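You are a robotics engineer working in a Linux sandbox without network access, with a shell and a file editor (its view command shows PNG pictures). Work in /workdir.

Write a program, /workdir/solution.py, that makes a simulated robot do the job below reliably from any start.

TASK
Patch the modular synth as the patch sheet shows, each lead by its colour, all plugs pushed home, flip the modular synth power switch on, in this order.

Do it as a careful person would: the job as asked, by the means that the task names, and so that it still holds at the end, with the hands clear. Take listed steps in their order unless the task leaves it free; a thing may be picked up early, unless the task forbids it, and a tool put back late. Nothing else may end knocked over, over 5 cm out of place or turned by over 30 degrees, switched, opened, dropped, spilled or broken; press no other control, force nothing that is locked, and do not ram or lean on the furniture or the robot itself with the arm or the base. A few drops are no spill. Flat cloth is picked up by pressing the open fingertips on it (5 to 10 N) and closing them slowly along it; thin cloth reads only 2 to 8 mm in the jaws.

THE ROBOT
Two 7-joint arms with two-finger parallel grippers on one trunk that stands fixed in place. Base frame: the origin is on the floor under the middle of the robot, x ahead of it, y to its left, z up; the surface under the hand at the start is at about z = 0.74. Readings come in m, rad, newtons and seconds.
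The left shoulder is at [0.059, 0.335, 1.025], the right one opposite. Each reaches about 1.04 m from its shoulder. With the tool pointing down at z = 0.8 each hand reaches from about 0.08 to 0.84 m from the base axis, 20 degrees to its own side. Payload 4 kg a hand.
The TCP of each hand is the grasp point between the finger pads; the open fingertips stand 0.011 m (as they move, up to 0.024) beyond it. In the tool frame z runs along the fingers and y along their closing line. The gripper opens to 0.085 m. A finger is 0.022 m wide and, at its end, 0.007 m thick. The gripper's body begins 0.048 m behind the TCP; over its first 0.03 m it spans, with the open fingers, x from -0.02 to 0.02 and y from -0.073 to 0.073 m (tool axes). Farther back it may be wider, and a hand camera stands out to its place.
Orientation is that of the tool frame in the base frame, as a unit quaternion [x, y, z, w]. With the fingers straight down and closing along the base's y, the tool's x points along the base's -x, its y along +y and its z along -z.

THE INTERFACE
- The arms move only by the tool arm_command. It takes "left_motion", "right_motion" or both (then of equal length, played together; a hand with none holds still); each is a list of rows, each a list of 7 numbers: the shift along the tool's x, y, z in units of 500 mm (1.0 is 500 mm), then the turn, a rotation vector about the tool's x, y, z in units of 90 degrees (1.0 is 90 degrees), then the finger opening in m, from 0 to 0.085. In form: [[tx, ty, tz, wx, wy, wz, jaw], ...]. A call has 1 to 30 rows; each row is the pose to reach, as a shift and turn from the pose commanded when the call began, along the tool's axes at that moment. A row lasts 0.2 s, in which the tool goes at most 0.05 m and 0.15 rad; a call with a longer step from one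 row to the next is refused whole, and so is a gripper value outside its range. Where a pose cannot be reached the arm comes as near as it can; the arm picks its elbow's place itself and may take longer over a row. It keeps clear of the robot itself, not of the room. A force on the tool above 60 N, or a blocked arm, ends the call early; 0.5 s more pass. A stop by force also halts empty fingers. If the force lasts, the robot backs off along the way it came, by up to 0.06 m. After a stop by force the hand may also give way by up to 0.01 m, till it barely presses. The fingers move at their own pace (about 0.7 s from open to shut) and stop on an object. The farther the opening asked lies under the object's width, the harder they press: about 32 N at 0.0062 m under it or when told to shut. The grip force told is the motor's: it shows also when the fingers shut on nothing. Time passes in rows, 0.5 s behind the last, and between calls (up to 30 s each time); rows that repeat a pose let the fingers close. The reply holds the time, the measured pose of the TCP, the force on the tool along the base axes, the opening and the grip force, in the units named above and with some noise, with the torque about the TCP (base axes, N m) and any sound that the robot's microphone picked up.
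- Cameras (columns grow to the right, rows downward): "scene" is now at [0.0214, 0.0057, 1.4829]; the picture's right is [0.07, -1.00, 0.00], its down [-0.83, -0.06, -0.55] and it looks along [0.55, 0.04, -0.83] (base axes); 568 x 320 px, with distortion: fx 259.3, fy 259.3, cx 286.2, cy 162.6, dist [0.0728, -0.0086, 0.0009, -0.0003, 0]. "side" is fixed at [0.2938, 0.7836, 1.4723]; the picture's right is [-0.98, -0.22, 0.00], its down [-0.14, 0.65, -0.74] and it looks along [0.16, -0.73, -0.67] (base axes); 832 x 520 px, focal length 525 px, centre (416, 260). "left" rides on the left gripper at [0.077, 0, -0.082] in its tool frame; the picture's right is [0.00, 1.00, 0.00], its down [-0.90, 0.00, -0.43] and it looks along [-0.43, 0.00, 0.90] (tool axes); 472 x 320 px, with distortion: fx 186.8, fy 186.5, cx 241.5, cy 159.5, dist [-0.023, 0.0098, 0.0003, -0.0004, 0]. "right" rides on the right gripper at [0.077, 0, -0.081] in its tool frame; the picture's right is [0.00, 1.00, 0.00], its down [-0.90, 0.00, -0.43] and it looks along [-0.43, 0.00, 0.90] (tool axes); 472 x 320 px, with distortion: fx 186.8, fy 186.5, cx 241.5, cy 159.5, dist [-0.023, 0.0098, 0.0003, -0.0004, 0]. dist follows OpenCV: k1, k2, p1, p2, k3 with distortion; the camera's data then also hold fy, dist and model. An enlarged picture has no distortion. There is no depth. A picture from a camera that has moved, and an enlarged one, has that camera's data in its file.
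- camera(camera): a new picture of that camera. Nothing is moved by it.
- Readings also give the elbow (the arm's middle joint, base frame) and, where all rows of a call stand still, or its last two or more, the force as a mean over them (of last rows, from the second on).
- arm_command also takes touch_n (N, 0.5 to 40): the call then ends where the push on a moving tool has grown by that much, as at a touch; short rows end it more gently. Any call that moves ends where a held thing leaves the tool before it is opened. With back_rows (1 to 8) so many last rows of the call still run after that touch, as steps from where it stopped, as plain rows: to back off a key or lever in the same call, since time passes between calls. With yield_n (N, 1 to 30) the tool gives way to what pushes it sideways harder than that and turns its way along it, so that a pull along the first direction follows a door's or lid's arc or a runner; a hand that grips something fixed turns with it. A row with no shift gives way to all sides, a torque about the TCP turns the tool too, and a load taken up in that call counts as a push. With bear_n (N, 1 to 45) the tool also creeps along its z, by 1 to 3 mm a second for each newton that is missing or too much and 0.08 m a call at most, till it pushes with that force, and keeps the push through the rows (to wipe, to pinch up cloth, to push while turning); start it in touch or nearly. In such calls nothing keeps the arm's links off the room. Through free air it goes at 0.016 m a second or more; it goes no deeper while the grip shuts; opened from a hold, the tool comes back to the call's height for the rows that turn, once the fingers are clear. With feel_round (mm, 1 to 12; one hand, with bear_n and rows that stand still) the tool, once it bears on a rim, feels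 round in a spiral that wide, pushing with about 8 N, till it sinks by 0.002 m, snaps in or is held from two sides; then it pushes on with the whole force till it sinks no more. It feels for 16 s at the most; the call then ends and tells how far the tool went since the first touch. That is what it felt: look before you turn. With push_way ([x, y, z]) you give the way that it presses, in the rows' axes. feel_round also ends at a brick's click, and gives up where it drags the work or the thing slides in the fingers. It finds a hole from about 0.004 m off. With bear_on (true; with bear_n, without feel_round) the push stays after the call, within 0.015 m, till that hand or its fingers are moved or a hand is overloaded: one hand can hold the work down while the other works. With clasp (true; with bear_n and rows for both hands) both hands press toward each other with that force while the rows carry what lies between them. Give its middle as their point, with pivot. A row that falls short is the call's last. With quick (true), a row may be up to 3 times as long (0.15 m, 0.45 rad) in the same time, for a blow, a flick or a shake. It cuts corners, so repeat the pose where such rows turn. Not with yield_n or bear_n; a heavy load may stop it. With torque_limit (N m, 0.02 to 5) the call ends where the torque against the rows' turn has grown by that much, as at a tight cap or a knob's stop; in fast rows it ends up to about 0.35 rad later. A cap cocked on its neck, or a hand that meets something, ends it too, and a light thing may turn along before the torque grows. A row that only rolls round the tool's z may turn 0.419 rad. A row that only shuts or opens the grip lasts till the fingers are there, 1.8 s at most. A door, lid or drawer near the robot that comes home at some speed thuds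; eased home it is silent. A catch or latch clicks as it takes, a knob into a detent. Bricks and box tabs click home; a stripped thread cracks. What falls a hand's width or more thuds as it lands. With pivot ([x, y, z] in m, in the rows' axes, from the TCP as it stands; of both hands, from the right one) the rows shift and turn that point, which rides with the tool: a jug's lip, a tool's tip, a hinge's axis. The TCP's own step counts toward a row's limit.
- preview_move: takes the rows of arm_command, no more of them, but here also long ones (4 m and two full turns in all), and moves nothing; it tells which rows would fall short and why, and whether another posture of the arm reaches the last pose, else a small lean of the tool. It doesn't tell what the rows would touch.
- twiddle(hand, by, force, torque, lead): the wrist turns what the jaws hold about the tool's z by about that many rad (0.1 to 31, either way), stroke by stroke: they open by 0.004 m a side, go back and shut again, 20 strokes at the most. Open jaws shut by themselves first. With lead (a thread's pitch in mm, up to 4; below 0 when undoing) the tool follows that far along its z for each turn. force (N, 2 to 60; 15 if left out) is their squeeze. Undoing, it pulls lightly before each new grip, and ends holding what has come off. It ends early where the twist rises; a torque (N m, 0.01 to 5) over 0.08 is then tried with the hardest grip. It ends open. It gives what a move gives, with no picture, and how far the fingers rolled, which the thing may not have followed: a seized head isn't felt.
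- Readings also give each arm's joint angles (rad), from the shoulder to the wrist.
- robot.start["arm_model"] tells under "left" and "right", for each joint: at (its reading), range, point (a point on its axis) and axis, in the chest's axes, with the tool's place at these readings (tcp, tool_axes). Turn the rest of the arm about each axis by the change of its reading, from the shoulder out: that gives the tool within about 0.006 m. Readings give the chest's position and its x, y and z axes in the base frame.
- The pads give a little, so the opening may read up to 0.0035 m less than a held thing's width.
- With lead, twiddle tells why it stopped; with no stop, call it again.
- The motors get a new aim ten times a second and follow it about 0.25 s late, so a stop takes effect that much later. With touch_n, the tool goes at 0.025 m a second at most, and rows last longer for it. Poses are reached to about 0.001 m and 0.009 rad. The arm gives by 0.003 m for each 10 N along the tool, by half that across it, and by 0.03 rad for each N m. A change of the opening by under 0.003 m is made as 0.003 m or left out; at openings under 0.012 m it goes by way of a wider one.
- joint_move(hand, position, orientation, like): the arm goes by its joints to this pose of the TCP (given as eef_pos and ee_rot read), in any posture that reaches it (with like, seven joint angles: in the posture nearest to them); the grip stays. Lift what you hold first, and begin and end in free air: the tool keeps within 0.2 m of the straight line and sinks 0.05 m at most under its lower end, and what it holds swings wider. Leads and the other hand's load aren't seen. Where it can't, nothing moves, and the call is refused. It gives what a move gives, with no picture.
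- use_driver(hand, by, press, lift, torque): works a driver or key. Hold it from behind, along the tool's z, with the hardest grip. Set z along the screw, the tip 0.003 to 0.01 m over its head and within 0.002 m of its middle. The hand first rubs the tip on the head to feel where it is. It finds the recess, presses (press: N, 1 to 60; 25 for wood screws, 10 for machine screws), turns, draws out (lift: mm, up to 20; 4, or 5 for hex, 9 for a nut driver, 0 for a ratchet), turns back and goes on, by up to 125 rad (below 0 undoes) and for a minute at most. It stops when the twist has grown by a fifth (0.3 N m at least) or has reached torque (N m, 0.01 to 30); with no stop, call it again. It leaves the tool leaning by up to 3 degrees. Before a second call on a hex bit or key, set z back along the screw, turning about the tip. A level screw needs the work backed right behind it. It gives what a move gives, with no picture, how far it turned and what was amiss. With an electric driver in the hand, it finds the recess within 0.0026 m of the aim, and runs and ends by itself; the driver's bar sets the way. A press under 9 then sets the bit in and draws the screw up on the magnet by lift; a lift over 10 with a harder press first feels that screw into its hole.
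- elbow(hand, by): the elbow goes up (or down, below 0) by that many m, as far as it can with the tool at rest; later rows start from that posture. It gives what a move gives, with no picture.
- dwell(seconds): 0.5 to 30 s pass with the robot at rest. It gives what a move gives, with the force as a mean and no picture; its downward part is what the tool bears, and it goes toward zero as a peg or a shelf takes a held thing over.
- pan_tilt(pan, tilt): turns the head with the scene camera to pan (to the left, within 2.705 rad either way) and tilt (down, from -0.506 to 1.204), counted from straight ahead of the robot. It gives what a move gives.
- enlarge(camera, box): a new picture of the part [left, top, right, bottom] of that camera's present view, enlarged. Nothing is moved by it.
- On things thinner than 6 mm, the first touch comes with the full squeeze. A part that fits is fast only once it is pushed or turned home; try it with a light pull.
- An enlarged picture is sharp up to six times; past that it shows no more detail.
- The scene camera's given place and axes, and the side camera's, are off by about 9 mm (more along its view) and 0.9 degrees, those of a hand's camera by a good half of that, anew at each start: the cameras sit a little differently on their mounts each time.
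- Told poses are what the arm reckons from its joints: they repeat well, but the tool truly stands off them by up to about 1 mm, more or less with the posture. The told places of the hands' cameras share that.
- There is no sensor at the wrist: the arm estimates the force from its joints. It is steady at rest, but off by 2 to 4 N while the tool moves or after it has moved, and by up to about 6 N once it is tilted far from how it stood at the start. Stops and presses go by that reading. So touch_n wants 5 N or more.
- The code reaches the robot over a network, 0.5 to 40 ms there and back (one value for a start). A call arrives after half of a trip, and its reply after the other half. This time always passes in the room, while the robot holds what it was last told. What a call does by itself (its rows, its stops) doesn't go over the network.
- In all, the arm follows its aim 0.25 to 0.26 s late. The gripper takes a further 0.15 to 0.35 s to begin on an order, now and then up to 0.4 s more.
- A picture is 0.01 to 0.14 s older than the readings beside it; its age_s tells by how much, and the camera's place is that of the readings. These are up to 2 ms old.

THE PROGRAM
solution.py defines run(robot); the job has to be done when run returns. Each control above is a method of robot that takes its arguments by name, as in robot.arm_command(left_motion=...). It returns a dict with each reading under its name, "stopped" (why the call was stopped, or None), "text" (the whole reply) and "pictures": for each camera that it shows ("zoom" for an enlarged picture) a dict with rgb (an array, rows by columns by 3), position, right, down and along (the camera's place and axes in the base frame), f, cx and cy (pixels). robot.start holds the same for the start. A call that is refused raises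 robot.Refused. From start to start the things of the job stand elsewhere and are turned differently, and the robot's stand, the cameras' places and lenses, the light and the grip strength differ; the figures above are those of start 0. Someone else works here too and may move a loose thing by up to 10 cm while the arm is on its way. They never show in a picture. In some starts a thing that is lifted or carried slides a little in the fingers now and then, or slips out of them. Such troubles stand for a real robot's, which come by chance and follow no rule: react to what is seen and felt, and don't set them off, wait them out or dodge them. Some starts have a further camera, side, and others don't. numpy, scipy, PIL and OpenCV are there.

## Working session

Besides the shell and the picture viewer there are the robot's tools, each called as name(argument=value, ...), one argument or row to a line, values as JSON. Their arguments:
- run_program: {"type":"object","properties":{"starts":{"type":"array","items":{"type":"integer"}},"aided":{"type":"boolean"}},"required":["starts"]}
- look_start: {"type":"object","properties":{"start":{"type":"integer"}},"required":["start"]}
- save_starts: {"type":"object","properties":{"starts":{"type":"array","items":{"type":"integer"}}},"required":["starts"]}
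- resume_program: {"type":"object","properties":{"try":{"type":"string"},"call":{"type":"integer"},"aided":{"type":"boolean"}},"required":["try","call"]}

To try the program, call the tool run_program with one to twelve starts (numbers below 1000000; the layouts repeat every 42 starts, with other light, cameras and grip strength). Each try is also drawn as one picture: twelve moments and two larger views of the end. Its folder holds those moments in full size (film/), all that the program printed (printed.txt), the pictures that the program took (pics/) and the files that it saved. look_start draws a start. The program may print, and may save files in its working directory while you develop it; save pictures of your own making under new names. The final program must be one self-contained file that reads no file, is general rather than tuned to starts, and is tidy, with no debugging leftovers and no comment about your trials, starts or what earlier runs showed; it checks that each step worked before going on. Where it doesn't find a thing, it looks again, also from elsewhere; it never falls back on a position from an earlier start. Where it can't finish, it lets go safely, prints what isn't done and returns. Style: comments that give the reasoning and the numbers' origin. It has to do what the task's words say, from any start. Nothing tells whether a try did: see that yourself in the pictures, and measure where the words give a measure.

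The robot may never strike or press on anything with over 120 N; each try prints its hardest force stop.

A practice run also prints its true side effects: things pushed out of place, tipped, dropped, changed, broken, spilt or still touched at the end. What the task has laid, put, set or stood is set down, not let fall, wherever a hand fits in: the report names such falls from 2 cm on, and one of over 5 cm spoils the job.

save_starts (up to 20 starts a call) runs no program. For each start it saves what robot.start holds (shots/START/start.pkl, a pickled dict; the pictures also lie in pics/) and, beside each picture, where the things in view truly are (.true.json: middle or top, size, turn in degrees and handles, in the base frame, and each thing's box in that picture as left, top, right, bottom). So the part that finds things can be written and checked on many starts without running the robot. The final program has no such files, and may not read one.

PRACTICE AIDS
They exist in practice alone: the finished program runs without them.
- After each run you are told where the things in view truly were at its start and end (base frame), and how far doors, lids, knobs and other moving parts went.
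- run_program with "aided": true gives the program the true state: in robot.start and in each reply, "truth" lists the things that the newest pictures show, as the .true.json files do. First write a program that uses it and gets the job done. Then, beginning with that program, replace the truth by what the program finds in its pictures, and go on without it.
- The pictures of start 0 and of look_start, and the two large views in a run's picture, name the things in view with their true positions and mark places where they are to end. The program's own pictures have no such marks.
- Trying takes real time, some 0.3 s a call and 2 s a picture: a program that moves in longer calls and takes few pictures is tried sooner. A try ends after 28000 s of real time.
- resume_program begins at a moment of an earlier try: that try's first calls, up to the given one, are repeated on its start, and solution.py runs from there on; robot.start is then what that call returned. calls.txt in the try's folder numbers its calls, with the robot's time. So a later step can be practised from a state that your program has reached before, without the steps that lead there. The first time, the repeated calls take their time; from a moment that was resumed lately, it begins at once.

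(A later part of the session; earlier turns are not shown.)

```bash
cd /workdir && cat src/20_kin.py src/30_room.py src/40_hand.py
```

```text
# ---------------------------------------------------------------- kinematics

def turns(axis, angles):
    """Rotation matrices about one unit axis, for an array of angles."""
    k = np.cross(np.eye(3), axis)
    a = np.asarray(angles)[..., None, None]
    return np.eye(3) + np.sin(a) * k + (1 - np.cos(a)) * (k @ k)


def zyz(m):
    """Both sets of z-y-z Euler angles of the matrices m."""
    a = np.arctan2(m[:, 1, 2], m[:, 0, 2])
    b = np.arccos(np.clip(m[:, 2, 2], -1, 1))
    c = np.arctan2(m[:, 2, 1], -m[:, 2, 0])
    return np.stack([a, b, c], 1), np.stack([a + np.pi, -b, c + np.pi], 1)


class Chain:
    """One arm's kinematics, from robot.start["arm_model"]."""

    def __init__(self, model, chest, chest_axes):
        self.at = np.array(model["at"])
        self.low, self.high = np.array(model["range"]).T
        self.points = chest + np.array(model["point"]) @ chest_axes
        self.axes = unit(np.array(model["axis"]) @ chest_axes)
        self.tcp = chest + np.array(model["tcp"]) @ chest_axes
        self.tool = orthonormal((np.array(model["tool_axes"]) @ chest_axes).T)
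        # At all-zero readings the arm points straight up; that gives its lengths and each joint's sense.
        tcp, self.tool0, points, axes = (a[0] for a in self.forward(np.zeros((1, 7))))
        self.sense = np.sign(axes[np.arange(7), [2, 1, 2, 1, 2, 1, 2]])
        self.shoulder = np.array([*points[0, :2], points[1, 2]])
        self.upper, self.fore, self.hand = np.diff([*points[[1, 3, 5], 2], tcp[2]])

    def forward(self, q):
        """TCP, tool axes, joint points and joint axes for each row of q."""
        rot = np.tile(np.eye(3), (len(q), 1, 1))
        shift = np.zeros((len(q), 3))
        points, axes = [], []
        for point, axis, angle in zip(self.points, self.axes, (q - self.at).T):
            points.append(rot @ point + shift)
            axes.append(rot @ axis)
            rot = rot @ turns(axis, angle)
            shift = points[-1] - rot @ point
        return rot @ self.tcp + shift, rot @ self.tool, np.stack(points, 1), np.stack(axes, 1)

    def margin(self, q):
        return np.minimum(q - self.low, self.high - q).min(-1)

    def postures(self, pose):
        """Joint angles that reach the pose, for elbows swung every 9 degrees and both wrist flips."""
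        reach = pose.p - self.hand * pose.R[:, 2] - self.shoulder
        d = norm(reach)
        bend = (d * d - self.upper ** 2 - self.fore ** 2) / (2 * self.upper * self.fore)
        if abs(bend) > 0.99:
            return np.zeros((0, 7))
        bend = np.arccos(bend)
        n = reach / d
        top = unit(UP - n * n[2])
        swing = np.radians(np.arange(-90, 91, 9))[:, None]
        along = (d * d + self.upper ** 2 - self.fore ** 2) / (2 * d)
        elbow = along * n + np.sqrt(self.upper ** 2 - along ** 2) * (np.cos(swing) * top + np.sin(swing) * np.cross(n, top))
        z = unit(elbow)
        y = unit(np.cross(z, reach - elbow))
        upper = np.stack([np.cross(y, z), y, z], -1)
        wrist = (upper @ turns(np.eye(3)[1], bend)).transpose(0, 2, 1) @ pose.R @ self.tool0.T
        q = np.vstack([np.c_[s, np.full(len(s), bend), w] for s in zyz(upper) for w in zyz(wrist)])
        q = wrapped(q * self.sense)
        q = q[self.margin(q) > -0.05]
        # The links are set off sideways by some 12 mm, which the closed form leaves out: polish by Newton steps.
        for _ in range(4):
            if not len(q):
                return q
            p, rot, points, axes = self.forward(q)
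            miss = np.c_[pose.p - p, 0.5 * np.cross(rot, pose.R, axis=-2).sum(-1)]
            jac = np.concatenate([np.cross(axes, p[:, None] - points), axes], -1)
            q = q + (jac @ np.linalg.solve(jac.transpose(0, 2, 1) @ jac + 1e-5 * np.eye(6), miss[..., None]))[..., 0]
        return q[(norm(miss) < 0.002) & (self.margin(q) > JOINT_MARGIN)]


# ---------------------------------------------------------------- obstacles and routes

class Panel:
    """Where the synth's front panel lies."""

    def __init__(self, origin, yaw):
        self.origin, self.yaw = np.array(origin), yaw
        self.axes = np.array([level(yaw - np.pi / 2), level(yaw), UP])

    def place(self, uvw):
        return self.origin + np.asarray(uvw) @ self.axes

    def local(self, points):
        return (points - self.origin) @ self.axes.T

    def jack(self, jack):
        column, row = jack
        return self.place([(column - 2) * PITCH, ROWS[row], 0.001])


def box_distance(points, low, high):
    out = np.maximum(np.asarray(low) - points, points - np.asarray(high))
    return norm(np.maximum(out, 0)) + np.minimum(out.max(-1), 0)


def post_distance(points, foot, height, radius):
    rel = points - foot
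    rel[..., 2] -= np.clip(rel[..., 2], 0, height - radius)
    return norm(rel) - radius


def fingertip(gap):
    """How far the fingertips stand beyond the TCP: they swing on 57.5 mm links, from 11 mm (open) to 24 mm."""
    return np.sqrt(0.0575 ** 2 - (gap / 2 - 0.0057) ** 2) - 0.033


FINGER_BALLS = 10


def hand_balls(gap):
    """The hand's outline as balls (x, y, z, radius) in tool axes; the first FINGER_BALLS are the fingers."""
    h, tip = gap / 2, fingertip(gap)
    paired = [(x, h + 0.007, tip - back, 0.007) for x in (-0.004, 0.004) for back in (0.007, 0.019)]
    paired += [(0, h + 0.006, tip - 0.033, 0.012), (0, h + 0.022, tip - 0.049, 0.013),
               (0, 0.038 + 0.58 * h, -0.045 - 0.4 * h, 0.012), (0, 0.053 + 0.15 * h, -0.066 - 0.5 * h, 0.013),
               (0, 0.012 + h / 2, -0.045, 0.02), (0, 0.025, -0.08, 0.024), (0.06, 0.026, -0.152, 0.025)]
    single = [(0, 0, -z, 0.041) for z in (0.125, 0.165, 0.21, 0.26)]
    single += [(-0.043, 0, -0.097, 0.022), (0.083, 0, -0.099, 0.021), (0.055, 0, -0.113, 0.012), (0.06, 0, -0.152, 0.025)]
    return np.array([(x, side * y, z, r) for x, y, z, r in paired for side in (1, -1)] + single)


def hand_outline(p, rot, gap):
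    balls = hand_balls(gap)
    return p[:, None] + balls[:, :3] @ rot.transpose(0, 2, 1), balls[:, 3]


def arm_outline(chain, q, gap):
    """Middles and radii of balls round hand, forearm and upper arm, for each row of q."""
    p, rot, joints, _ = chain.forward(q)
    middles, radii = hand_outline(p, rot, gap)
    share = np.linspace(0, 1, 7)[:-1, None]
    links = [joints[:, a, None] * (1 - share) + joints[:, b, None] * share for a, b in ((5, 3), (3, 1))]
    return np.concatenate([middles, *links], 1), np.r_[radii, np.full(12, 0.058)]


class Room:
    """What the arms must keep off."""

    def __init__(self):
        self.panel = None
        self.sheet = None       # (middle of the lower edge, axes: along it, up its face, out of its face)
        self.plugged = {}       # jack -> colour
        self.dangling = None    # the tip of a plug that hangs from a hand
        self.berth = SHEET_BERTH

    @property
    def table(self):
        return TABLE_Z if self.panel is None else self.panel.origin[2] - PANEL_HEIGHT

    def clearance(self, middles, radii, loops=False, skip=None):
        """Least room round each set of balls. Fingers may come down to the table. With loops, the air
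        that leads arch or hang through counts too; skip is what is meant to be touched: a jack's plug or the sheet."""
        room = middles[..., 2] - self.table
        room[:, :FINGER_BALLS] += 0.02
        room = np.minimum(room, post_distance(middles, (0, 0, TABLE_Z), 0.85, 0.07))    # the head's mast
        for side in (-1, 1):                                                            # the arms' pedestals
            room[:, :-9] = np.minimum(room[:, :-9], post_distance(middles[:, :-9], (0.06, 0.33 * side, TABLE_Z), 0.35, 0.065))
        if self.panel is not None:
            local = self.panel.local(middles)
            room = np.min([room, *(box_distance(local, *box) for box in CASE)], 0)
            posts = [((c - 2) * PITCH, KNOB_V, KNOB_HEIGHT + 0.004, KNOB_RADIUS) for c in range(6)]
            posts += [((c - 2) * PITCH, ROWS[r], 0.042, 0.006) for c, r in self.plugged if (c, r) != skip]
            posts += [(ROCKER[0], ROCKER[1] + v, 0.017, 0.011) for v in (-0.009, 0.009)]
            for u, v, height, radius in posts:
                room = np.minimum(room, post_distance(local, (u, v, 0), height, radius))
            if loops and self.plugged:
                room = np.minimum(room, box_distance(local, (-0.15, -0.08, 0), (0.21, 0.12, 0.16)))
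        if loops and self.dangling is not None:
            room = np.minimum(room, post_distance(middles, self.dangling, 0.3, 0.012))
        if self.sheet is not None:
            local = (middles - self.sheet[0]) @ self.sheet[1].T
            stand = box_distance(local, (-SHEET[0] / 2, 0, -0.2), (SHEET[0] / 2, SHEET[1], 0))
            room = np.minimum(room, stand + (0.012 if skip == "sheet" else -self.berth))
        return (room - radii).min(-1)


def apart(middles, radii, other_middles, other_radii):
    """Least distance from each set of balls to one other set."""
    gaps = cdist(middles.reshape(-1, 3), other_middles) - other_radii
    return (gaps.min(1).reshape(len(middles), len(radii)) - radii).min(-1)


def strain(chain, q):
    """What speaks against a posture: joints near their ends, a low elbow, a straight wrist or shoulder."""
    elbow = chain.forward(q)[2][:, 3, 2]
    return (6 * np.maximum(0, 0.3 - chain.margin(q)) + 5 * np.maximum(0, 1.22 - elbow)
            + 3 * np.maximum(0, 0.45 - q[:, 3]) + 2 * np.maximum(0, 0.25 - abs(q[:, 5])) + 2 * np.maximum(0, 0.2 - abs(q[:, 1])))


def steps_through(poses):
    """The poses with others put in, 6 cm or 0.3 rad apart at most, and where the given ones stand in that list."""
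    steps, marks = [poses[0]], [0]
    for a, b in zip(poses, poses[1:]):
        n = int(max(norm(b.p - a.p) / 0.06, norm(turn_of(a.R.T @ b.R)) / 0.3)) + 1
        steps += [between(a, b, k / n) for k in range(1, n + 1)]
        marks.append(len(steps) - 1)
    return steps, marks


def thread(chain, steps, free, first, first_cost=None):
    """Cheapest run of postures through the steps that begins with one of first (dynamic programming).
    free(q, k) tells which postures are clear at step k. Gives (cost, postures), or None."""
    cost = np.zeros(len(first)) if first_cost is None else first_cost
    layers, links = [first], []
    for k, pose in enumerate(steps[1:], 1):
        before, q = layers[-1], chain.postures(pose)
        if not len(q) or not len(before):
            return None
        q = q[free(q, k)]
        travel = norm(q[None] - before[:, None])
        i, j = np.nonzero(travel < 1.8)
        if not len(i):
            return None
        # Two postures follow one another only if the tool stays on its way half way between them.
        half = between(steps[k - 1], pose, 0.5)
        p, rot = chain.forward((before[i] + q[j]) / 2)[:2]
        keep = (norm(p - half.p) < 0.012) & ((rot * half.R).sum((1, 2)) > 2.99)
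        total = np.full(travel.shape, np.inf)
        total[i[keep], j[keep]] = (cost[:, None] + 0.3 * travel + 0.3 * travel ** 2)[i[keep], j[keep]]
        alive = np.isfinite(total.min(0))
        if not alive.any():
            return None
        layers.append(q[alive])
        links.append(total.argmin(0)[alive])
        cost = total.min(0)[alive] + strain(chain, q[alive]) * (1.0 if k == len(steps) - 1 else 0.15)
    if not len(cost):
        return None
    index = [int(cost.argmin())]
    for link in links[::-1]:
        index.append(link[index[-1]])
    return cost.min(), np.array([layer[i] for layer, i in zip(layers, index[::-1])])


# ---------------------------------------------------------------- one hand

class Hand:
    """Moves one arm. Long moves go by joints, in postures planned here; short ones go straight."""

    def __init__(self, job, name):
        self.job, self.name, self.side = job, name, 1 if name == "left" else -1
        start = job.reading
        self.chain = Chain(start["arm_model"][name], np.array(start["chest position"]), np.array(start["chest axes"]))
        self.aim = self.pose
        self.jaw = min(self.gap, 0.085)
        self.other = None
        self.held = None        # the plug between the fingers, in tool axes

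    def read(self, what):
        return self.job.reading[f"{self.name}_{what}"]

    @property
    def pose(self):
        return Pose(np.array(self.read("eef_pos")), Rotation.from_quat(self.read("ee_rot")).as_matrix())

    @property
    def q(self):
        return np.array(self.read("joint angles"))

    @property
    def gap(self):
        return self.read("finger_gap")

    @property
    def force(self):
        return np.array(self.read("ft_force"))

    def outline(self):
        middles, radii = arm_outline(self.chain, self.q[None], self.gap)
        return middles[0], radii

    def room_round(self, q, loops=False, alone=False, skip=None):
        """Least room round the arm in each posture; the other arm counts as 12 mm stouter than it is."""
        middles, radii = arm_outline(self.chain, q, max(self.gap, JAW_NARROW))
        room = self.job.room.clearance(middles, radii, loops, skip)
        return room if alone else np.minimum(room, apart(middles, radii, *self.other.outline()) - 0.012)

    # -- straight moves

    def rows(self, pose, step, jaw):
        shift, turn = self.aim.R.T @ (pose.p - self.aim.p), turn_of(self.aim.R.T @ pose.R)
        n = min(26, int(max(norm(shift) / step, norm(turn) / 0.12)) + 1)
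        return [[*(shift * k / n / 0.5).tolist(), *(turn * k / n / (np.pi / 2)).tolist(), float(jaw)] for k in range(1, n + 1)]

    def slide(self, pose, step=0.03, jaw=None, rest=0, **options):
        """Straight to the pose, then so many rows at rest. Tells whether it got there unstopped."""
        self.jaw = self.jaw if jaw is None else jaw
        rows = self.rows(pose, step, self.jaw)
        reply = self.job.call("arm_command", **{f"{self.name}_motion": rows + rows[-1:] * rest}, **options)
        short = bool(reply["stopped"]) or "out of reach" in reply["text"]
        self.aim = self.pose if short or "bear_n" in options else pose
        if self.jaw == 0:
            self.check_hold()
        return not short

    def nudge(self, by, **options):
        return self.slide(shifted(self.aim, by), **options)

    def correct(self, goal):
        """From the measured pose to the goal: what the arm stands off its aim stays the same over a short way."""
        return self.slide(Pose(goal.p + self.aim.p - self.pose.p, goal.R @ self.pose.R.T @ self.aim.R), step=0.01, touch_n=20)

    def grip(self, jaw):
        self.slide(self.aim, jaw=jaw, rest=2)

    def drive(self, way, travel, force, sound):
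        """Push or pull along way till the sound is heard, within that travel and force; then take the load off.
        Under load the arm gives by some 0.7 mm and 1.2 mrad a newton, enough to cock a pin in its jack,
        so each step of 3 mm also sets the measured pose back on its line. Tells whether the sound came."""
        start, unloaded, before = self.pose, self.force, self.job.heard[sound]
        for _ in range(25):
            off = start.p - self.pose.p
            self.slide(Pose(self.aim.p + off + (0.003 - off @ way) * way, start.R @ self.pose.R.T @ self.aim.R), 0.0015, rest=2)
            log("push", (self.pose.p - start.p) @ way * 1e3, self.force, self.job.heard[sound] - before)
            if self.job.heard[sound] > before or (self.pose.p - start.p) @ way > travel or (unloaded - self.force) @ way > force:
                break
        self.slide(self.pose)
        return self.job.heard[sound] > before

    # -- moves by joints

    def swing(self, q):
        """To the posture q, all joints together; in pieces, since the robot refuses wide swings."""
        begin = self.q
        pieces = int(abs(q - begin).max() / 1.3) + 1
        for k in range(1, pieces + 1):
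            self.joint_step(begin + (q - begin) * k / pieces)

    def joint_step(self, q, halvings=2):
        p, rot = (a[0] for a in self.chain.forward(q[None])[:2])
        try:
            reply = self.job.call("joint_move", hand=self.name, position=p.tolist(),
                                  orientation=Rotation.from_matrix(rot).as_quat().tolist(), like=q.tolist())
        except Trouble:
            if not halvings:
                raise
            self.joint_step((self.q + q) / 2, halvings - 1)
            return self.joint_step(q, halvings - 1)
        self.aim = self.pose if reply["stopped"] else Pose(p, rot)
        if reply["stopped"] and norm(self.pose.p - p) > 0.01:
            raise Trouble(f"the {self.name} arm was stopped ({reply['stopped']})")

    def way_to(self, goal):
        """Postures that lead the empty hand to the posture goal, over the things on the table; None if there are none."""
        begin, table = self.q, self.job.room.table

        def spare(q):
            """Room to spare: to solid things, to the leads' loops, and to the bench, which holds things that
            are not modelled, so that the arm had better stay high and near the work."""
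            middles = arm_outline(self.chain, q, self.gap)[0]
            bench = np.minimum(middles[..., 2] - table - 0.17, np.minimum(0.9 - abs(middles[..., 1]), middles[..., 0] + 0.25))
            return np.c_[self.room_round(q) - 0.02, self.room_round(q, loops=True) - 0.01, bench.min(1)]

        ends = np.array([begin, goal])
        places, short = self.chain.forward(ends)[0], np.minimum(spare(ends), 0) - 0.004

        def clear(a, b):
            # Where an end of the way is short of room, so may be the postures near it.
            q = np.linspace(a, b, int(abs(b - a).max() / 0.06) + 2)
            away = norm(self.chain.forward(q)[0][:, None] - places)[..., None]
            return (spare(q) > np.minimum((short + [0.08, 0.2, 0.2] * away).min(1), 0)).all()

        if clear(begin, goal):
            return [goal]
        # Else grow ways from both ends through ever wider scattered postures, till one posture joins both.
        trees = [[begin]], [[goal]]
        for spread in np.linspace(0.1, 1.0, 500):
            via = begin + self.job.random.random() * (goal - begin) + self.job.random.normal(0, spread, 7)
            if self.chain.margin(via) < JOINT_MARGIN or not clear(via, via):
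                continue
            links = []
            for tree in trees:
                nearest = [tree[0]] + sorted(tree[1:], key=lambda way: norm(way[-1] - via))[:2]
                links.append(next((way for way in nearest if clear(way[-1], via)), None))
                tree += [links[-1] + [via]] if links[-1] else []
            if all(links):
                return links[0][1:] + [via] + links[1][::-1]
        return None

    def plan(self, poses, from_here=False, alone_from=99, skip=None):
        """Postures for a run of poses, begun in the present posture or else in any: (cost, postures) or None.
        From the pose numbered alone_from on, the other arm is taken to have made way."""
        steps, marks = steps_through([self.pose] * from_here + poses)
        shared = marks[alone_from] if alone_from < len(marks) else len(steps)

        def free(q, k):
            return self.room_round(q, alone=k >= shared, skip=skip) > 0.002

        if from_here:
            return thread(self.chain, steps, free, self.q[None])
        first = self.chain.postures(steps[0])
        if not len(first):
            return None
        first = first[free(first, 0)]
        return thread(self.chain, steps, free, first, 0.25 * abs(first - self.q).max(-1) + strain(self.chain, first))

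    def best_plan(self, options, enough=3, **how):
        """Of options (cost, poses, ...), cheapest first, the best of the first few that can be done,
        as (cost, postures, option); None if none can."""
        plans = []
        for option in self.job.ranked(options)[:60]:
            planned = self.plan(option[1], **how)
            if planned:
                plans.append((option[0] + planned[0], planned[1], option))
            if len(plans) == enough:
                break
        return min(plans, key=lambda plan: plan[0], default=None)

    def fly(self, posture):
        """Empty-handed to the posture."""
        way = self.way_to(posture)
        if not way:
            raise Trouble(f"the {self.name} hand has no clear way")
        for q in way:
            self.swing(q)

    def fly_to(self, poses):
        """Empty-handed to the first of these poses that can be reached."""
        planned = self.best_plan([(k, [pose]) for k, pose in enumerate(poses)], enough=1)
        if not planned:
            raise Trouble(f"the {self.name} hand cannot get there")
        self.fly(planned[1][0])

    def trace(self, postures):
        """Along planned postures (the first is the present one), leaving out those that lie on the way anyhow."""
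        p, rot = self.chain.forward(postures)[:2]

        def direct(i, j):
            way_p, way_rot = self.chain.forward(np.linspace(postures[i], postures[j], j - i + 1))[:2]
            return (abs(postures[j] - postures[i]).max() < 1.0 and norm(way_p - p[i:j + 1]).max() < 0.012
                    and (way_rot * rot[i:j + 1]).sum((1, 2)).min() > 2.98)

        i = 0
        while i < len(postures) - 1:
            i = max([i + 1] + [j for j in range(i + 2, len(postures)) if direct(i, j)])
            self.joint_step(postures[i])
            self.check_hold()
            self.other.check_hold()

    def check_hold(self):
        if self.held is not None and self.gap < EMPTY:
            self.held = None
            raise Trouble(f"the plug slipped from the {self.name} hand")
```

```bash
cd /workdir && cat src/50_view.py src/55_sheet.py src/70_eyes.py src/72_survey.py
```

```text
# ---------------------------------------------------------------- pictures

class View:
    """A picture with its camera. mount is the error of that camera's told pose (shift and turn, own axes),
    white the colour that it gives to the white face plates."""

    def __init__(self, picture, camera, mount, white=(200, 200, 200)):
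        self.rgb, self.camera, self.white = np.ascontiguousarray(picture["rgb"]), camera, np.array(white, np.float32)
        self.hidden = np.zeros(self.rgb.shape[:2], np.float32)
        self.told = Pose(np.array(picture["position"], float),
                         orthonormal(np.array([picture["right"], picture["down"], picture["along"]]).T))
        self.f = np.array([picture["f"], picture.get("fy", picture["f"])])
        self.middle = np.array([picture["cx"], picture["cy"]]) - 0.5     # array indices count pixel middles
        self.dist = np.array(picture.get("dist", np.zeros(5)), float)
        self.size = np.array(self.rgb.shape[1::-1])
        self.remount(mount)

    def remount(self, mount):
        self.p, self.R = self.told.p + self.told.R @ mount[:3], self.told.R @ rotation(mount[3:])

    def depth(self, points):
        return (points - self.p) @ self.R[:, 2]

    def project(self, points):
        local = (np.asarray(points) - self.p) @ self.R
        x, y = np.moveaxis(np.clip(local[..., :2] / np.maximum(local[..., 2:], 1e-6), -2, 2), -1, 0)
        k1, k2, p1, p2, k3 = self.dist
        r = x * x + y * y
        g = 1 + r * (k1 + r * (k2 + r * k3))
        return self.middle + self.f * np.stack([x * g + 2 * p1 * x * y + p2 * (r + 2 * x * x),
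                                                y * g + p1 * (r + 2 * y * y) + 2 * p2 * x * y], -1)

    def ray(self, pixels):
        pixels = np.asarray(pixels, float)
        flat = ((pixels - self.middle) / self.f).reshape(-1, 1, 2)
        flat = cv2.undistortPoints(flat, np.eye(3), self.dist).reshape(pixels.shape)
        return unit(np.concatenate([flat, np.ones_like(flat[..., :1])], -1) @ self.R.T)

    def on_level(self, pixels, z):
        rays = self.ray(pixels)
        return self.p + rays * (z - self.p[2]) / rays[..., 2:]

    def shows(self, points, border=0):
        pixels = self.project(points)
        return ((pixels >= border) & (pixels <= self.size - 1 - border)).all(-1) & (self.depth(points) > 0.02)

    def sample(self, points, image=None):
        """The image's values at a 2-d array of points in the room; 0 outside the picture."""
        return lookup(self.rgb if image is None else image, self.project(points))

    def tints(self, rgb):
        """Red against green and yellow against blue, as logarithms: free of brightness and colour cast."""
        r, g, b = np.moveaxis(np.log((rgb + np.float32(5)) / (self.white + 5)), -1, 0)
        return np.stack([(r - g) / 2 ** 0.5, (r + g - 2 * b) / 6 ** 0.5], -1)

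    def hide(self, corners):
        """Mark what lies behind the solid with these corners as unknown."""
        cv2.fillConvexPoly(self.hidden, cv2.convexHull(np.round(self.project(corners)).astype(np.int32)), 1)

    @cached_property
    def smooth(self):
        return cv2.GaussianBlur(self.rgb.astype(np.float32), (0, 0), 0.7)

    @cached_property
    def masks(self):
        """For each colour, from 0 to 1 at each pixel: is it nearer to that than to any other, to the backdrops and to grey?"""
        tints = self.tints(self.smooth)
        off = np.array([tint_distance(tints, tint) for tint in (*COLOURS.values(), *BACKDROPS.values())] + [norm(tints)])
        nearest, next_nearest = np.partition(off, 1, axis=0)[:2]
        leads = np.where(off > nearest, nearest, next_nearest) - off
        return dict(zip(COLOURS, (np.clip(0.5 + leads / 0.25, 0, 1) * np.clip(3 - off / 0.15, 0, 1)).astype(np.float32)))

    def likeness(self, colour):
        """The mask, and at 0.7 what may be that colour in the shade: upright faces get less of the warm lamp
        than the panel does, so that pink passes for purple and orange for wood. In the dark all tints fade."""
        rgb, tint = cv2.GaussianBlur(self.smooth, (0, 0), 0.7), np.array(COLOURS[colour])
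        bright = rgb.mean(-1)
        spread = 0.06 ** 2 * np.eye(2) + 0.2 ** 2 * np.outer(WARMER, WARMER) + 0.15 ** 2 * np.outer(tint, tint)
        off = self.tints(rgb) * (1 + 4 / (bright[..., None] + 3)) - (tint - 0.1 * WARMER)
        off = np.sqrt((off @ np.linalg.inv(spread) * off).sum(-1))
        shaded = np.clip(2.2 - 0.7 * off, 0, 1) * np.clip((0.7 - bright / self.white.mean()) / 0.15, 0, 1)
        return np.maximum(self.masks[colour], 0.7 * shaded).astype(np.float32)

    @cached_property
    def shades(self):
        """Logarithms of the colours, with brightness counting for a third: facets and shadows differ mostly in that."""
        logs = np.log(self.rgb + np.float32(12))
        return logs - 0.65 * logs.mean(-1, keepdims=True)

    def grain(self, blur):
        """The edges at that blur (pixels): their normals as vectors of the doubled angle, of length 1 where they are plain."""
        smooth = cv2.GaussianBlur(self.shades, (0, 0), blur)
        down, right = np.gradient(smooth * 2.5 * blur, axis=(0, 1))     # so scaled, a step reads as its height
        doubled = np.stack([(right * right - down * down).sum(-1), (2 * right * down).sum(-1)], -1)
        return (doubled / (norm(doubled)[..., None] + 0.15 ** 2)).astype(np.float32)

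    def scale(self, point):
        """Pixels a metre."""
        return self.f[0] / max(self.depth(point), 0.05)


def tint_distance(tints, tint):
    """Distance from a colour, which gloss may wash out and shade may deepen by a quarter."""
    tint = np.array(tint, np.float32)
    return norm(tints - np.clip(tints @ tint / (tint @ tint), 0.85, 1.25)[..., None] * tint)


def lookup(image, pixels, outside=0):
    pixels = pixels.astype(np.float32)
    return np.concatenate([cv2.remap(image, part[..., 0], part[..., 1], cv2.INTER_LINEAR, borderValue=outside)
                           for part in np.array_split(pixels, len(pixels) // 30000 + 1)])     # OpenCV's limit on rows


def falling_edges(image, pixels, normals, reach):
    """Along each normal, within reach pixels, the place where the image falls most steeply, and that slope."""
    offsets = np.arange(-reach - 1, reach + 1.01, 0.25)
    tangents = normals[:, ::-1] * [1, -1]
    lines = pixels[:, None] + offsets[:, None] * normals[:, None]
    profile = np.mean([lookup(image, lines + k * tangents[:, None], np.nan) for k in (-1, 0, 1)], 0)
    slope = -4 * ndimage.gaussian_filter1d(profile, 3, axis=1, order=1, mode="nearest")
    row, best = np.arange(len(slope)), np.nan_to_num(slope[:, 3:-3]).argmax(1) + 3
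    a, b, c = slope[row, best - 1], slope[row, best], slope[row, best + 1]
    found = offsets[best] + 0.125 * np.clip((a - c) / np.minimum(a - 2 * b + c, -1e-9), -1, 1)
    return pixels + np.nan_to_num(found)[:, None] * normals, np.where((b >= a) & (b >= c), b, 0)


def softened(misses, slack):
    """Misses for a least-squares fit in which those far beyond slack (false edges) hardly count."""
    return np.sign(misses) * slack * np.sqrt(np.log1p((misses / slack) ** 2))


def image_normals(view, points, tangents, outwards):
    pixels = view.project(points)
    along = unit(view.project(points + 0.001 * tangents) - pixels)
    normals = along[:, ::-1] * [1, -1]
    return pixels, normals * np.sign(((view.project(points + 0.001 * outwards) - pixels) * normals).sum(1))[:, None]


# ---------------------------------------------------------------- the panel

def find_panel(view, near=None):
    """Rough place of the panel, from its stripes of three white and three dark plates; None if not in view.
    With near, only places within 50 mm and 8 degrees of that panel count."""
    step = 0.004
    grid = np.arange(-190, 190) * step
    bright = np.log(view.rgb.min(2) + np.float32(12))
    best, found = 0.55, None        # the white plates are over twice as bright as the dark ones
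    for yaw in near.yaw + np.radians(np.arange(-8, 9, 2)) if near else np.radians(np.arange(-45, 46, 2.5)):
        trial = Panel((0.55, 0, TABLE_Z + PANEL_HEIGHT), yaw)
        points = trial.place(np.stack(np.broadcast_arrays(grid, grid[90:-90, None], 0), -1))
        patch = cv2.blur(view.sample(points, bright), (11, 12))
        at = {(c, j): np.roll(patch, (-j, -round((c - 2) * PITCH / step)), (0, 1)) for c in range(6) for j in (-28, -14, 0, 14, 28)}
        score = sum(np.min([at[c, j] for c in (0, 2, 4)], 0) - np.max([at[c, j] for c in (1, 3, 5)], 0) for j in (-14, 0, 14)) / 3
        score += 0.05 * sum(at[c, j] - at[c, 2 * j] for c in (0, 2, 4) for j in (-14, 14))
        for u in (-2 * PITCH, 3 * PITCH):
            score[~view.shows(points + u * trial.axes[0], 4)] = 0
        if near:
            score[norm(points - near.origin) > 0.05] = 0
        if score.max() > best:
            best, found = score.max(), Panel(points[np.unravel_index(score.argmax(), score.shape)], yaw)
    return found


def plate_rims():
    """Points on the rims of the white plates and the way out of the plate there, in panel axes."""
    rims = [((c * PITCH + s * PLATE[0], t * PLATE[1], 0), (s, 0, 0))
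            for c in (-2, 0, 2) for s in (-1, 1) for t in np.linspace(-0.88, 0.88, 23)]
    rims += [((c * PITCH + t * PLATE[0], s * PLATE[1], 0), (0, s, 0))
             for c in (-2, 0, 2) for s in (-1, 1) for t in np.linspace(-0.75, 0.75, 9)]
    return np.array(rims).transpose(1, 0, 2)


def seen_rims(view, panel, reach):
    """The plates' rims as the view shows them, sought within reach (m): their points, pixels and normals."""
    local, outwards = plate_rims()
    keep = view.shows(panel.place(local), 3)
    local, outwards = local[keep], outwards[keep] @ panel.axes
    if not len(local):
        return local, np.zeros((0, 2)), np.zeros((0, 2))
    points = panel.place(local)
    pixels, normals = image_normals(view, points, np.cross(outwards, UP), outwards)
    reach = max(2.0, reach * view.f[0] / np.median(view.depth(points)))
    pixels, slope = falling_edges(view.rgb.min(2).astype(np.float32), pixels, normals, reach)
    keep = slope > max(4, 0.3 * np.percentile(slope, 80))
    return local[keep], pixels[keep], normals[keep]


def fit_panel(views, panel, mounts, reaches, panel_play=0.03, mount_play=0.012, lift_play=0.01):
    """Fit the panel to the rims in the views, and with it the errors of the cameras named in mounts; the plays
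    (m) say how far each may be off. Gives the panel, the mounts and the share of rim points that agree."""
    names = list(mounts)
    first = x = np.concatenate([panel.origin, [panel.yaw], *(mounts[name] for name in names)])
    play = np.r_[panel_play, panel_play, min(lift_play, panel_play), 5 * panel_play, np.tile(mount_play * np.repeat([1, 1.7], 3), len(names))]

    def unpack(x):
        fitted = dict(zip(names, x[4:].reshape(-1, 6)))
        for view in views:
            if view.camera in fitted:
                view.remount(fitted[view.camera])
        return Panel(x[:3], x[3]), fitted

    def rim_misses(x):
        trial = unpack(x)[0]
        return np.concatenate([((view.project(trial.place(local)) - pixels) * normals).sum(1)
                               for view, (local, pixels, normals) in zip(views, seen)])

    for reach in reaches:
        seen = [seen_rims(view, unpack(x)[0], reach) for view in views]
        x = least_squares(lambda x: np.r_[softened(rim_misses(x), max(0.6, reach * 200)), (x - first) / play],
                          x, x_scale=0.001, max_nfev=25).x
    panel, fitted = unpack(x)
    in_view = sum(view.shows(panel.place(plate_rims()[0]), 3).sum() for view in views)
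    return panel, fitted, (abs(rim_misses(x)) < 1).sum() / max(in_view, 40)


# ---------------------------------------------------------------- the patch sheet

def sheet_axes(yaw, lean=SHEET_LEAN):
    """Along the sheet, up its face and out of its face."""
    along, up = level(yaw - np.pi / 2), np.cos(lean) * UP + np.sin(lean) * level(yaw)
    return np.array([along, up, np.cross(along, up)])


def on_sheet(across, up):
    """Sheet coordinates of shares of its width and height."""
    return np.stack(np.broadcast_arrays((np.asarray(across) - 0.5) * SHEET[0], np.asarray(up) * SHEET[1], 0.0), -1)


def sheet_rims(count):
    shares = np.linspace(0.06, 0.94, count)
    rims = [on_sheet(0, shares), on_sheet(1, shares), on_sheet(shares, 0), on_sheet(shares, 1)]
    return np.concatenate(rims), np.repeat([(-1, 0, 0), (1, 0, 0), (0, -1, 0), (0, 1, 0)], count, 0)


def find_sheet(view, room):
    """Rough place of the sheet: a pale oblong of its size that stands on the table and faces the robot."""
    pale = np.log(cv2.dilate(view.rgb.min(2), np.ones((2, 2), np.uint8)) + np.float32(12))
    pale = cv2.GaussianBlur(pale, (0, 0), 1.0)
    local, outwards = sheet_rims(7)
    u, v = np.meshgrid(np.arange(-0.45, 0.55, 0.012), np.arange(0.1, 0.55, 0.012))
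    feet = room.panel.place(np.c_[u.ravel(), v.ravel(), np.full(u.size, SHEET_FOOT - PANEL_HEIGHT)])
    best, found = -np.inf, None
    for yaw in room.panel.yaw + np.radians(np.arange(-32, 33, 4)):
        axes = sheet_axes(yaw)
        inside, outside = (view.sample(feet[:, None] + (local + d * outwards) @ axes, pale) for d in (-0.01, 0.014))
        score = (np.clip(inside - outside, -0.3, 0.5) + 0.3 * inside).mean(1)
        if score.max() > best:
            best, found = score.max(), (feet[score.argmax()], axes)
    return found


def fit_sheet(view, sheet):
    """Fit the sheet's place, yaw and lean to its rims."""
    local, outwards = sheet_rims(20)
    pale = view.rgb.min(2).astype(np.float32)
    first = x = np.r_[sheet[0], np.arctan2(sheet[1][0, 0], -sheet[1][0, 1]), SHEET_LEAN]

    def misses(x):
        rims = ((view.project(x[:3] + local @ sheet_axes(*x[3:])) - pixels) * normals).sum(1)
        return np.r_[softened(rims[slope > 2], max(1.0, reach * 200)), (x - first) / [0.05, 0.05, 0.0005, 0.2, 0.05]]

    for reach in (0.02, 0.008, 0.003):
        axes = sheet_axes(*x[3:])
        points = x[:3] + local @ axes
        pixels, normals = image_normals(view, points, np.cross(outwards @ axes, axes[2]), outwards @ axes)
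        pixels, slope = falling_edges(pale, pixels, normals, max(2.0, reach * view.f[0] / view.depth(x[:3])))
        x = least_squares(misses, x, x_scale=0.001, max_nfev=25).x
    return x[:3], sheet_axes(*x[3:])


def read_sheet(view, sheet):
    """{colour: its two jacks}, from the coloured discs (7 mm in radius) on the drawing's jacks.
    None unless each jack is plainly blank or coloured, and each colour turns up twice."""
    ring = np.array([0.0035 * level(a) for a in np.arange(8) * np.pi / 4] + [np.zeros(3)])
    jacks = [(c, r) for c in range(6) for r in range(3)]
    points = sheet[0] + np.array([on_sheet(SHEET_COLUMNS[c], SHEET_ROWS[r]) + ring for c, r in jacks]) @ sheet[1]
    if not view.shows(points).all():
        return None
    patch = {}
    for jack, tints in zip(jacks, view.tints(view.sample(points))):
        tint = np.median(tints, 0)
        if norm(tint) > 0.2:
            # Print is paler than the leads' plastic, so the hue alone decides.
            colour = max(COLOURS, key=lambda name: unit(COLOURS[name]) @ unit(tint))
            if np.median(norm(tints - tint)) > 0.12 or unit(COLOURS[colour]) @ unit(tint) < 0.95:
                return None
            patch.setdefault(colour, []).append(jack)
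    return patch if patch and all(len(pair) == 2 for pair in patch.values()) else None


# ---------------------------------------------------------------- looking

class Eyes:
    """The three cameras that every start has, with what has been learnt of their errors."""

    def __init__(self, job):
        self.job = job
        self.mounts = {name: np.zeros(6) for name in ("scene", "left", "right")}
        self.whites = {name: (200, 200, 200) for name in self.mounts}
        self.lenses = {name: View(job.robot.start["pictures"][name], name, np.zeros(6)) for name in self.mounts}
        self.on_tool = {name: Pose((self.lenses[name].p - hand.pose.p) @ hand.pose.R, hand.pose.R.T @ self.lenses[name].R)
                        for name, hand in job.hands.items()}

    def view(self, picture, camera):
        return View(picture, camera, self.mounts[camera], self.whites[camera])

    def look(self, camera):
        self.lenses[camera] = self.view(self.job.call("camera", camera=camera)["pictures"][camera], camera)
        return self.lenses[camera]

    def lens(self, camera, pose=None):
        """The camera's geometry (no new picture) with its hand at the pose, or as it stands."""
        lens = copy.copy(self.lenses[camera])
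        if camera in self.on_tool:
            pose, seat = pose or self.job.hands[camera].pose, self.on_tool[camera]
            lens.told = Pose(pose.p + pose.R @ seat.p, pose.R @ seat.R)
        lens.remount(self.mounts[camera])
        return lens

    def zoom(self, camera, points):
        """An enlarged picture that takes in the points, at most six times, as no more detail comes beyond that."""
        lens = self.lens(camera)
        pixels = np.clip(lens.project(points), 0, lens.size)
        half = np.clip((np.ptp(pixels, axis=0) / 2 / lens.size).max(), 1 / 12, 0.5) * lens.size
        middle = np.clip((pixels.max(0) + pixels.min(0)) / 2, half, lens.size - half)
        box = np.round(np.r_[middle - half, middle + half]).astype(int).tolist()
        return self.view(self.job.call("enlarge", camera=camera, box=box)["pictures"]["zoom"], camera)

    def zooms(self, points):
        """Enlarged pictures from all cameras that look at the middle of the points."""
        return [self.zoom(camera, points) for camera in self.mounts if self.lens(camera).shows(points.mean(0), 10)]

    def behind_arm(self, view, point):
        sight = np.linspace(view.p, point, 40)[None]
        return any(apart(sight, np.zeros(40), *hand.outline())[0] < 0 for hand in self.job.hands.values())

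    def facing(self, hand, target, axes, distance):
        """The tool's pose, with these axes, from which its camera looks straight at the target."""
        seat = self.on_tool[hand.name]
        return Pose(target - axes @ (seat.p + distance * seat.R[:, 2]), axes)

    def turn_head(self, target):
        towards = target - self.lenses["scene"].p
        self.job.call("pan_tilt", pan=float(np.arctan2(towards[1], towards[0])),
                      tilt=float(np.arctan2(-towards[2], norm(towards[:2]))))
        return self.look("scene")

    def learn_whites(self, views, panel):
        points = panel.place([[(c * PITCH + u, v, 0) for u in (-0.022, 0.022) for v in np.linspace(-0.07, 0.07, 15)]
                              for c in (-2, 0, 2)])
        for camera in {view.camera for view in views}:
            colours = [view.sample(points)[view.shows(points, 2)] for view in views if view.camera == camera]
            self.whites[camera] = np.median(np.concatenate(colours), 0)


# ---------------------------------------------------------------- the survey

class Survey:
    """Finds the synth and the sheet and keeps track of them, calibrates the cameras and reads the sheet."""

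    def __init__(self, job):
        self.job, self.eyes, self.room = job, job.eyes, job.room

    def zoom_on(self, camera, panel):
        return self.eyes.zoom(camera, panel.place(lattice(np.zeros(3), (0.17, 0.1, 0), 0.01)))

    def find_synth(self):
        """Roughly, with the head's camera; if it is not in sight, the head looks round the table."""
        panel = find_panel(self.eyes.look("scene"))
        for y in (0, 0.35, -0.35):
            panel = panel or find_panel(self.eyes.turn_head(np.array([0.55, y, TABLE_Z])))
        if not panel:
            raise Trouble("the synth is not to be seen")
        self.room.panel = panel
        # Aimed a little behind the panel, the head has the leads and the sheet in view too.
        self.room.sheet = find_sheet(self.eyes.turn_head(panel.place([0.05, 0.06, 0])), self.room)

    def calibrate(self):
        """The cameras sit some 6 mm and half a degree off their told places, and a jack forgives under 2 mm.
        Views of the panel from differently turned hands tell each camera's error from the panel's own place."""
        views = []
        for hand in self.job.hands.values():
            taken = 0
            for u, heading, tilt, distance in ((0.0, -10, -15, 0.26), (-0.08, 45, -5, 0.23), (-0.05, -60, 15, 0.21),
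                                               (-0.06, -90, 30, 0.21), (0.0, -35, -10, 0.22), (-0.05, 20, 15, 0.22)):
                axes = attitude(np.radians(heading) * hand.side, np.radians(tilt))
                try:
                    hand.fly_to([self.eyes.facing(hand, self.room.panel.place([u * hand.side, 0, 0]), axes, distance)])
                except Trouble:
                    continue
                views.append(self.eyes.look(hand.name))
                if len(views) == 1:
                    self.room.panel = find_panel(views[0], self.room.panel) or self.room.panel
                taken += 1
                if taken == 4:
                    break
            self.job.park(hand)
            if taken < 2:
                raise Trouble(f"the {hand.name} hand cannot look at the panel")
        hands = {name: np.zeros(6) for name in self.job.hands}
        panel, mounts, agreed = fit_panel(views, self.room.panel, hands, (0.018, 0.012, 0.008, 0.004, 0.002))
        # The head's camera may be 30 mm off at the panel: begin from where it sees the stripes itself.
        scene = self.zoom_on("scene", self.room.panel)
        offset = panel.origin - (find_panel(self.eyes.lenses["scene"], panel) or panel).origin
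        _, head, head_agreed = fit_panel([scene], panel, {"scene": np.r_[offset @ scene.R, 0, 0, 0]}, (0.02, 0.008, 0.004, 0.002), 1e-5)
        log("calibrated", panel.origin, panel.yaw, agreed, head_agreed, {k: v * 1e3 for k, v in {**mounts, **head}.items()})
        if min(agreed, head_agreed) < 0.6:
            raise Trouble("the cameras could not be calibrated")
        self.room.panel = panel
        self.eyes.mounts.update(mounts, **head)
        self.eyes.learn_whites(views + [scene], panel)

    def refit(self, views, panel):
        """Take the panel to be where the views show it, within 10 mm of the given one, if they show it well enough."""
        height = self.room.panel.origin[2]
        panel, _, agreed = fit_panel(views, Panel((*panel.origin[:2], height), panel.yaw), {}, (0.01, 0.005, 0.002), 0.005, lift_play=1e-4)
        log("synth", [v.camera for v in views], (panel.origin - self.room.panel.origin) * 1e3, panel.yaw - self.room.panel.yaw, agreed)
        if agreed > 0.3:    # leads, fingers and their shadows hide up to half of the rims
            self.room.panel = panel
        return agreed > 0.3

    def follow_synth(self):
        """The synth stands loose: 7 N sideways slide it, and someone may move it."""
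        if not self.refit([self.zoom_on("scene", self.room.panel)], self.room.panel):
            for camera in self.eyes.mounts:
                panel = find_panel(self.eyes.look(camera))
                if panel and self.refit([self.zoom_on(camera, panel)], panel):
                    break

    def zoom_on_sheet(self, camera, sheet):
        return self.eyes.zoom(camera, sheet[0] + on_sheet([-0.08, 1.08], [[-0.08], [1.08]]).reshape(-1, 3) @ sheet[1])

    def follow_sheet(self):
        """Its stand is loose too. A place that is further off than someone would move it is a false find."""
        sheet = find_sheet(self.eyes.look("scene"), self.room)
        sheet = fit_sheet(self.zoom_on_sheet("scene", sheet), sheet)
        log("sheet", (sheet[0] - self.room.sheet[0]) * 1e3, np.degrees(np.arcsin(np.cross(self.room.sheet[1][0], sheet[1][0])[2])))
        if norm(sheet[0] - self.room.sheet[0]) < 0.15:
            self.room.sheet = sheet

    def register(self):
        """The hand cameras' errors as the arms now stand, found on the panel itself, so that the arms' own
        errors of about 1 mm drop out."""
        panel = self.room.panel
        views = [self.eyes.look(name) for name in self.job.hands if self.eyes.lens(name).shows(panel.place(plate_rims()[0])).mean() > 0.3]
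        if not views or not self.refit(views, panel):
            raise Trouble("the synth is not where it was")
        mounts = dict(self.eyes.mounts)
        for view in views:
            _, fitted, agreed = fit_panel([view], self.room.panel, {view.camera: mounts[view.camera]}, (0.004, 0.002), 1e-6, 0.002)
            log("registered", view.camera, (fitted[view.camera] - mounts[view.camera]) * 1e3, agreed)
            mounts.update(fitted if agreed > 0.3 else {})
        return mounts

    def read_patch(self):
        """With the head's camera, and failing that with a hand's from near by."""
        for hand in (None, None, *self.job.hands.values()):
            self.room.sheet = find_sheet(self.eyes.look("scene"), self.room)
            foot, axes = self.room.sheet
            if hand:
                tool = attitude(np.arctan2(-axes[2, 1], -axes[2, 0]), np.radians(25))
                hand.fly_to([self.eyes.facing(hand, foot + 0.14 * axes[1], tool, d) for d in (0.36, 0.32, 0.4)])
            view = self.zoom_on_sheet(hand.name if hand else "scene", self.room.sheet)
            sheet = fit_sheet(view, self.room.sheet)
            patch = read_sheet(view, sheet)
            if hand:
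                self.job.park(hand)
            if patch:
                self.room.sheet = sheet
                return patch
        raise Trouble("the patch sheet could not be read")

    def lamp_lit(self):
        """Lit, the power lamp (4 mm) outshines the white plates; unlit it has under half their brightness."""
        panel = self.room.panel
        spots = panel.place(lattice(np.array([*LAMP, 0.002]), (0.006, 0.006, 0), 0.0005)).reshape(25, 25, 3)
        views = self.eyes.zooms(spots.reshape(-1, 3))
        shine = [cv2.erode(view.sample(spots)[..., 1], np.ones((5, 5), np.uint8)).max() / min(view.white[1], 235) for view in views]
        log("LAMP", [v.camera for v in views], shine)
        return max(shine, default=0) > 0.9
```

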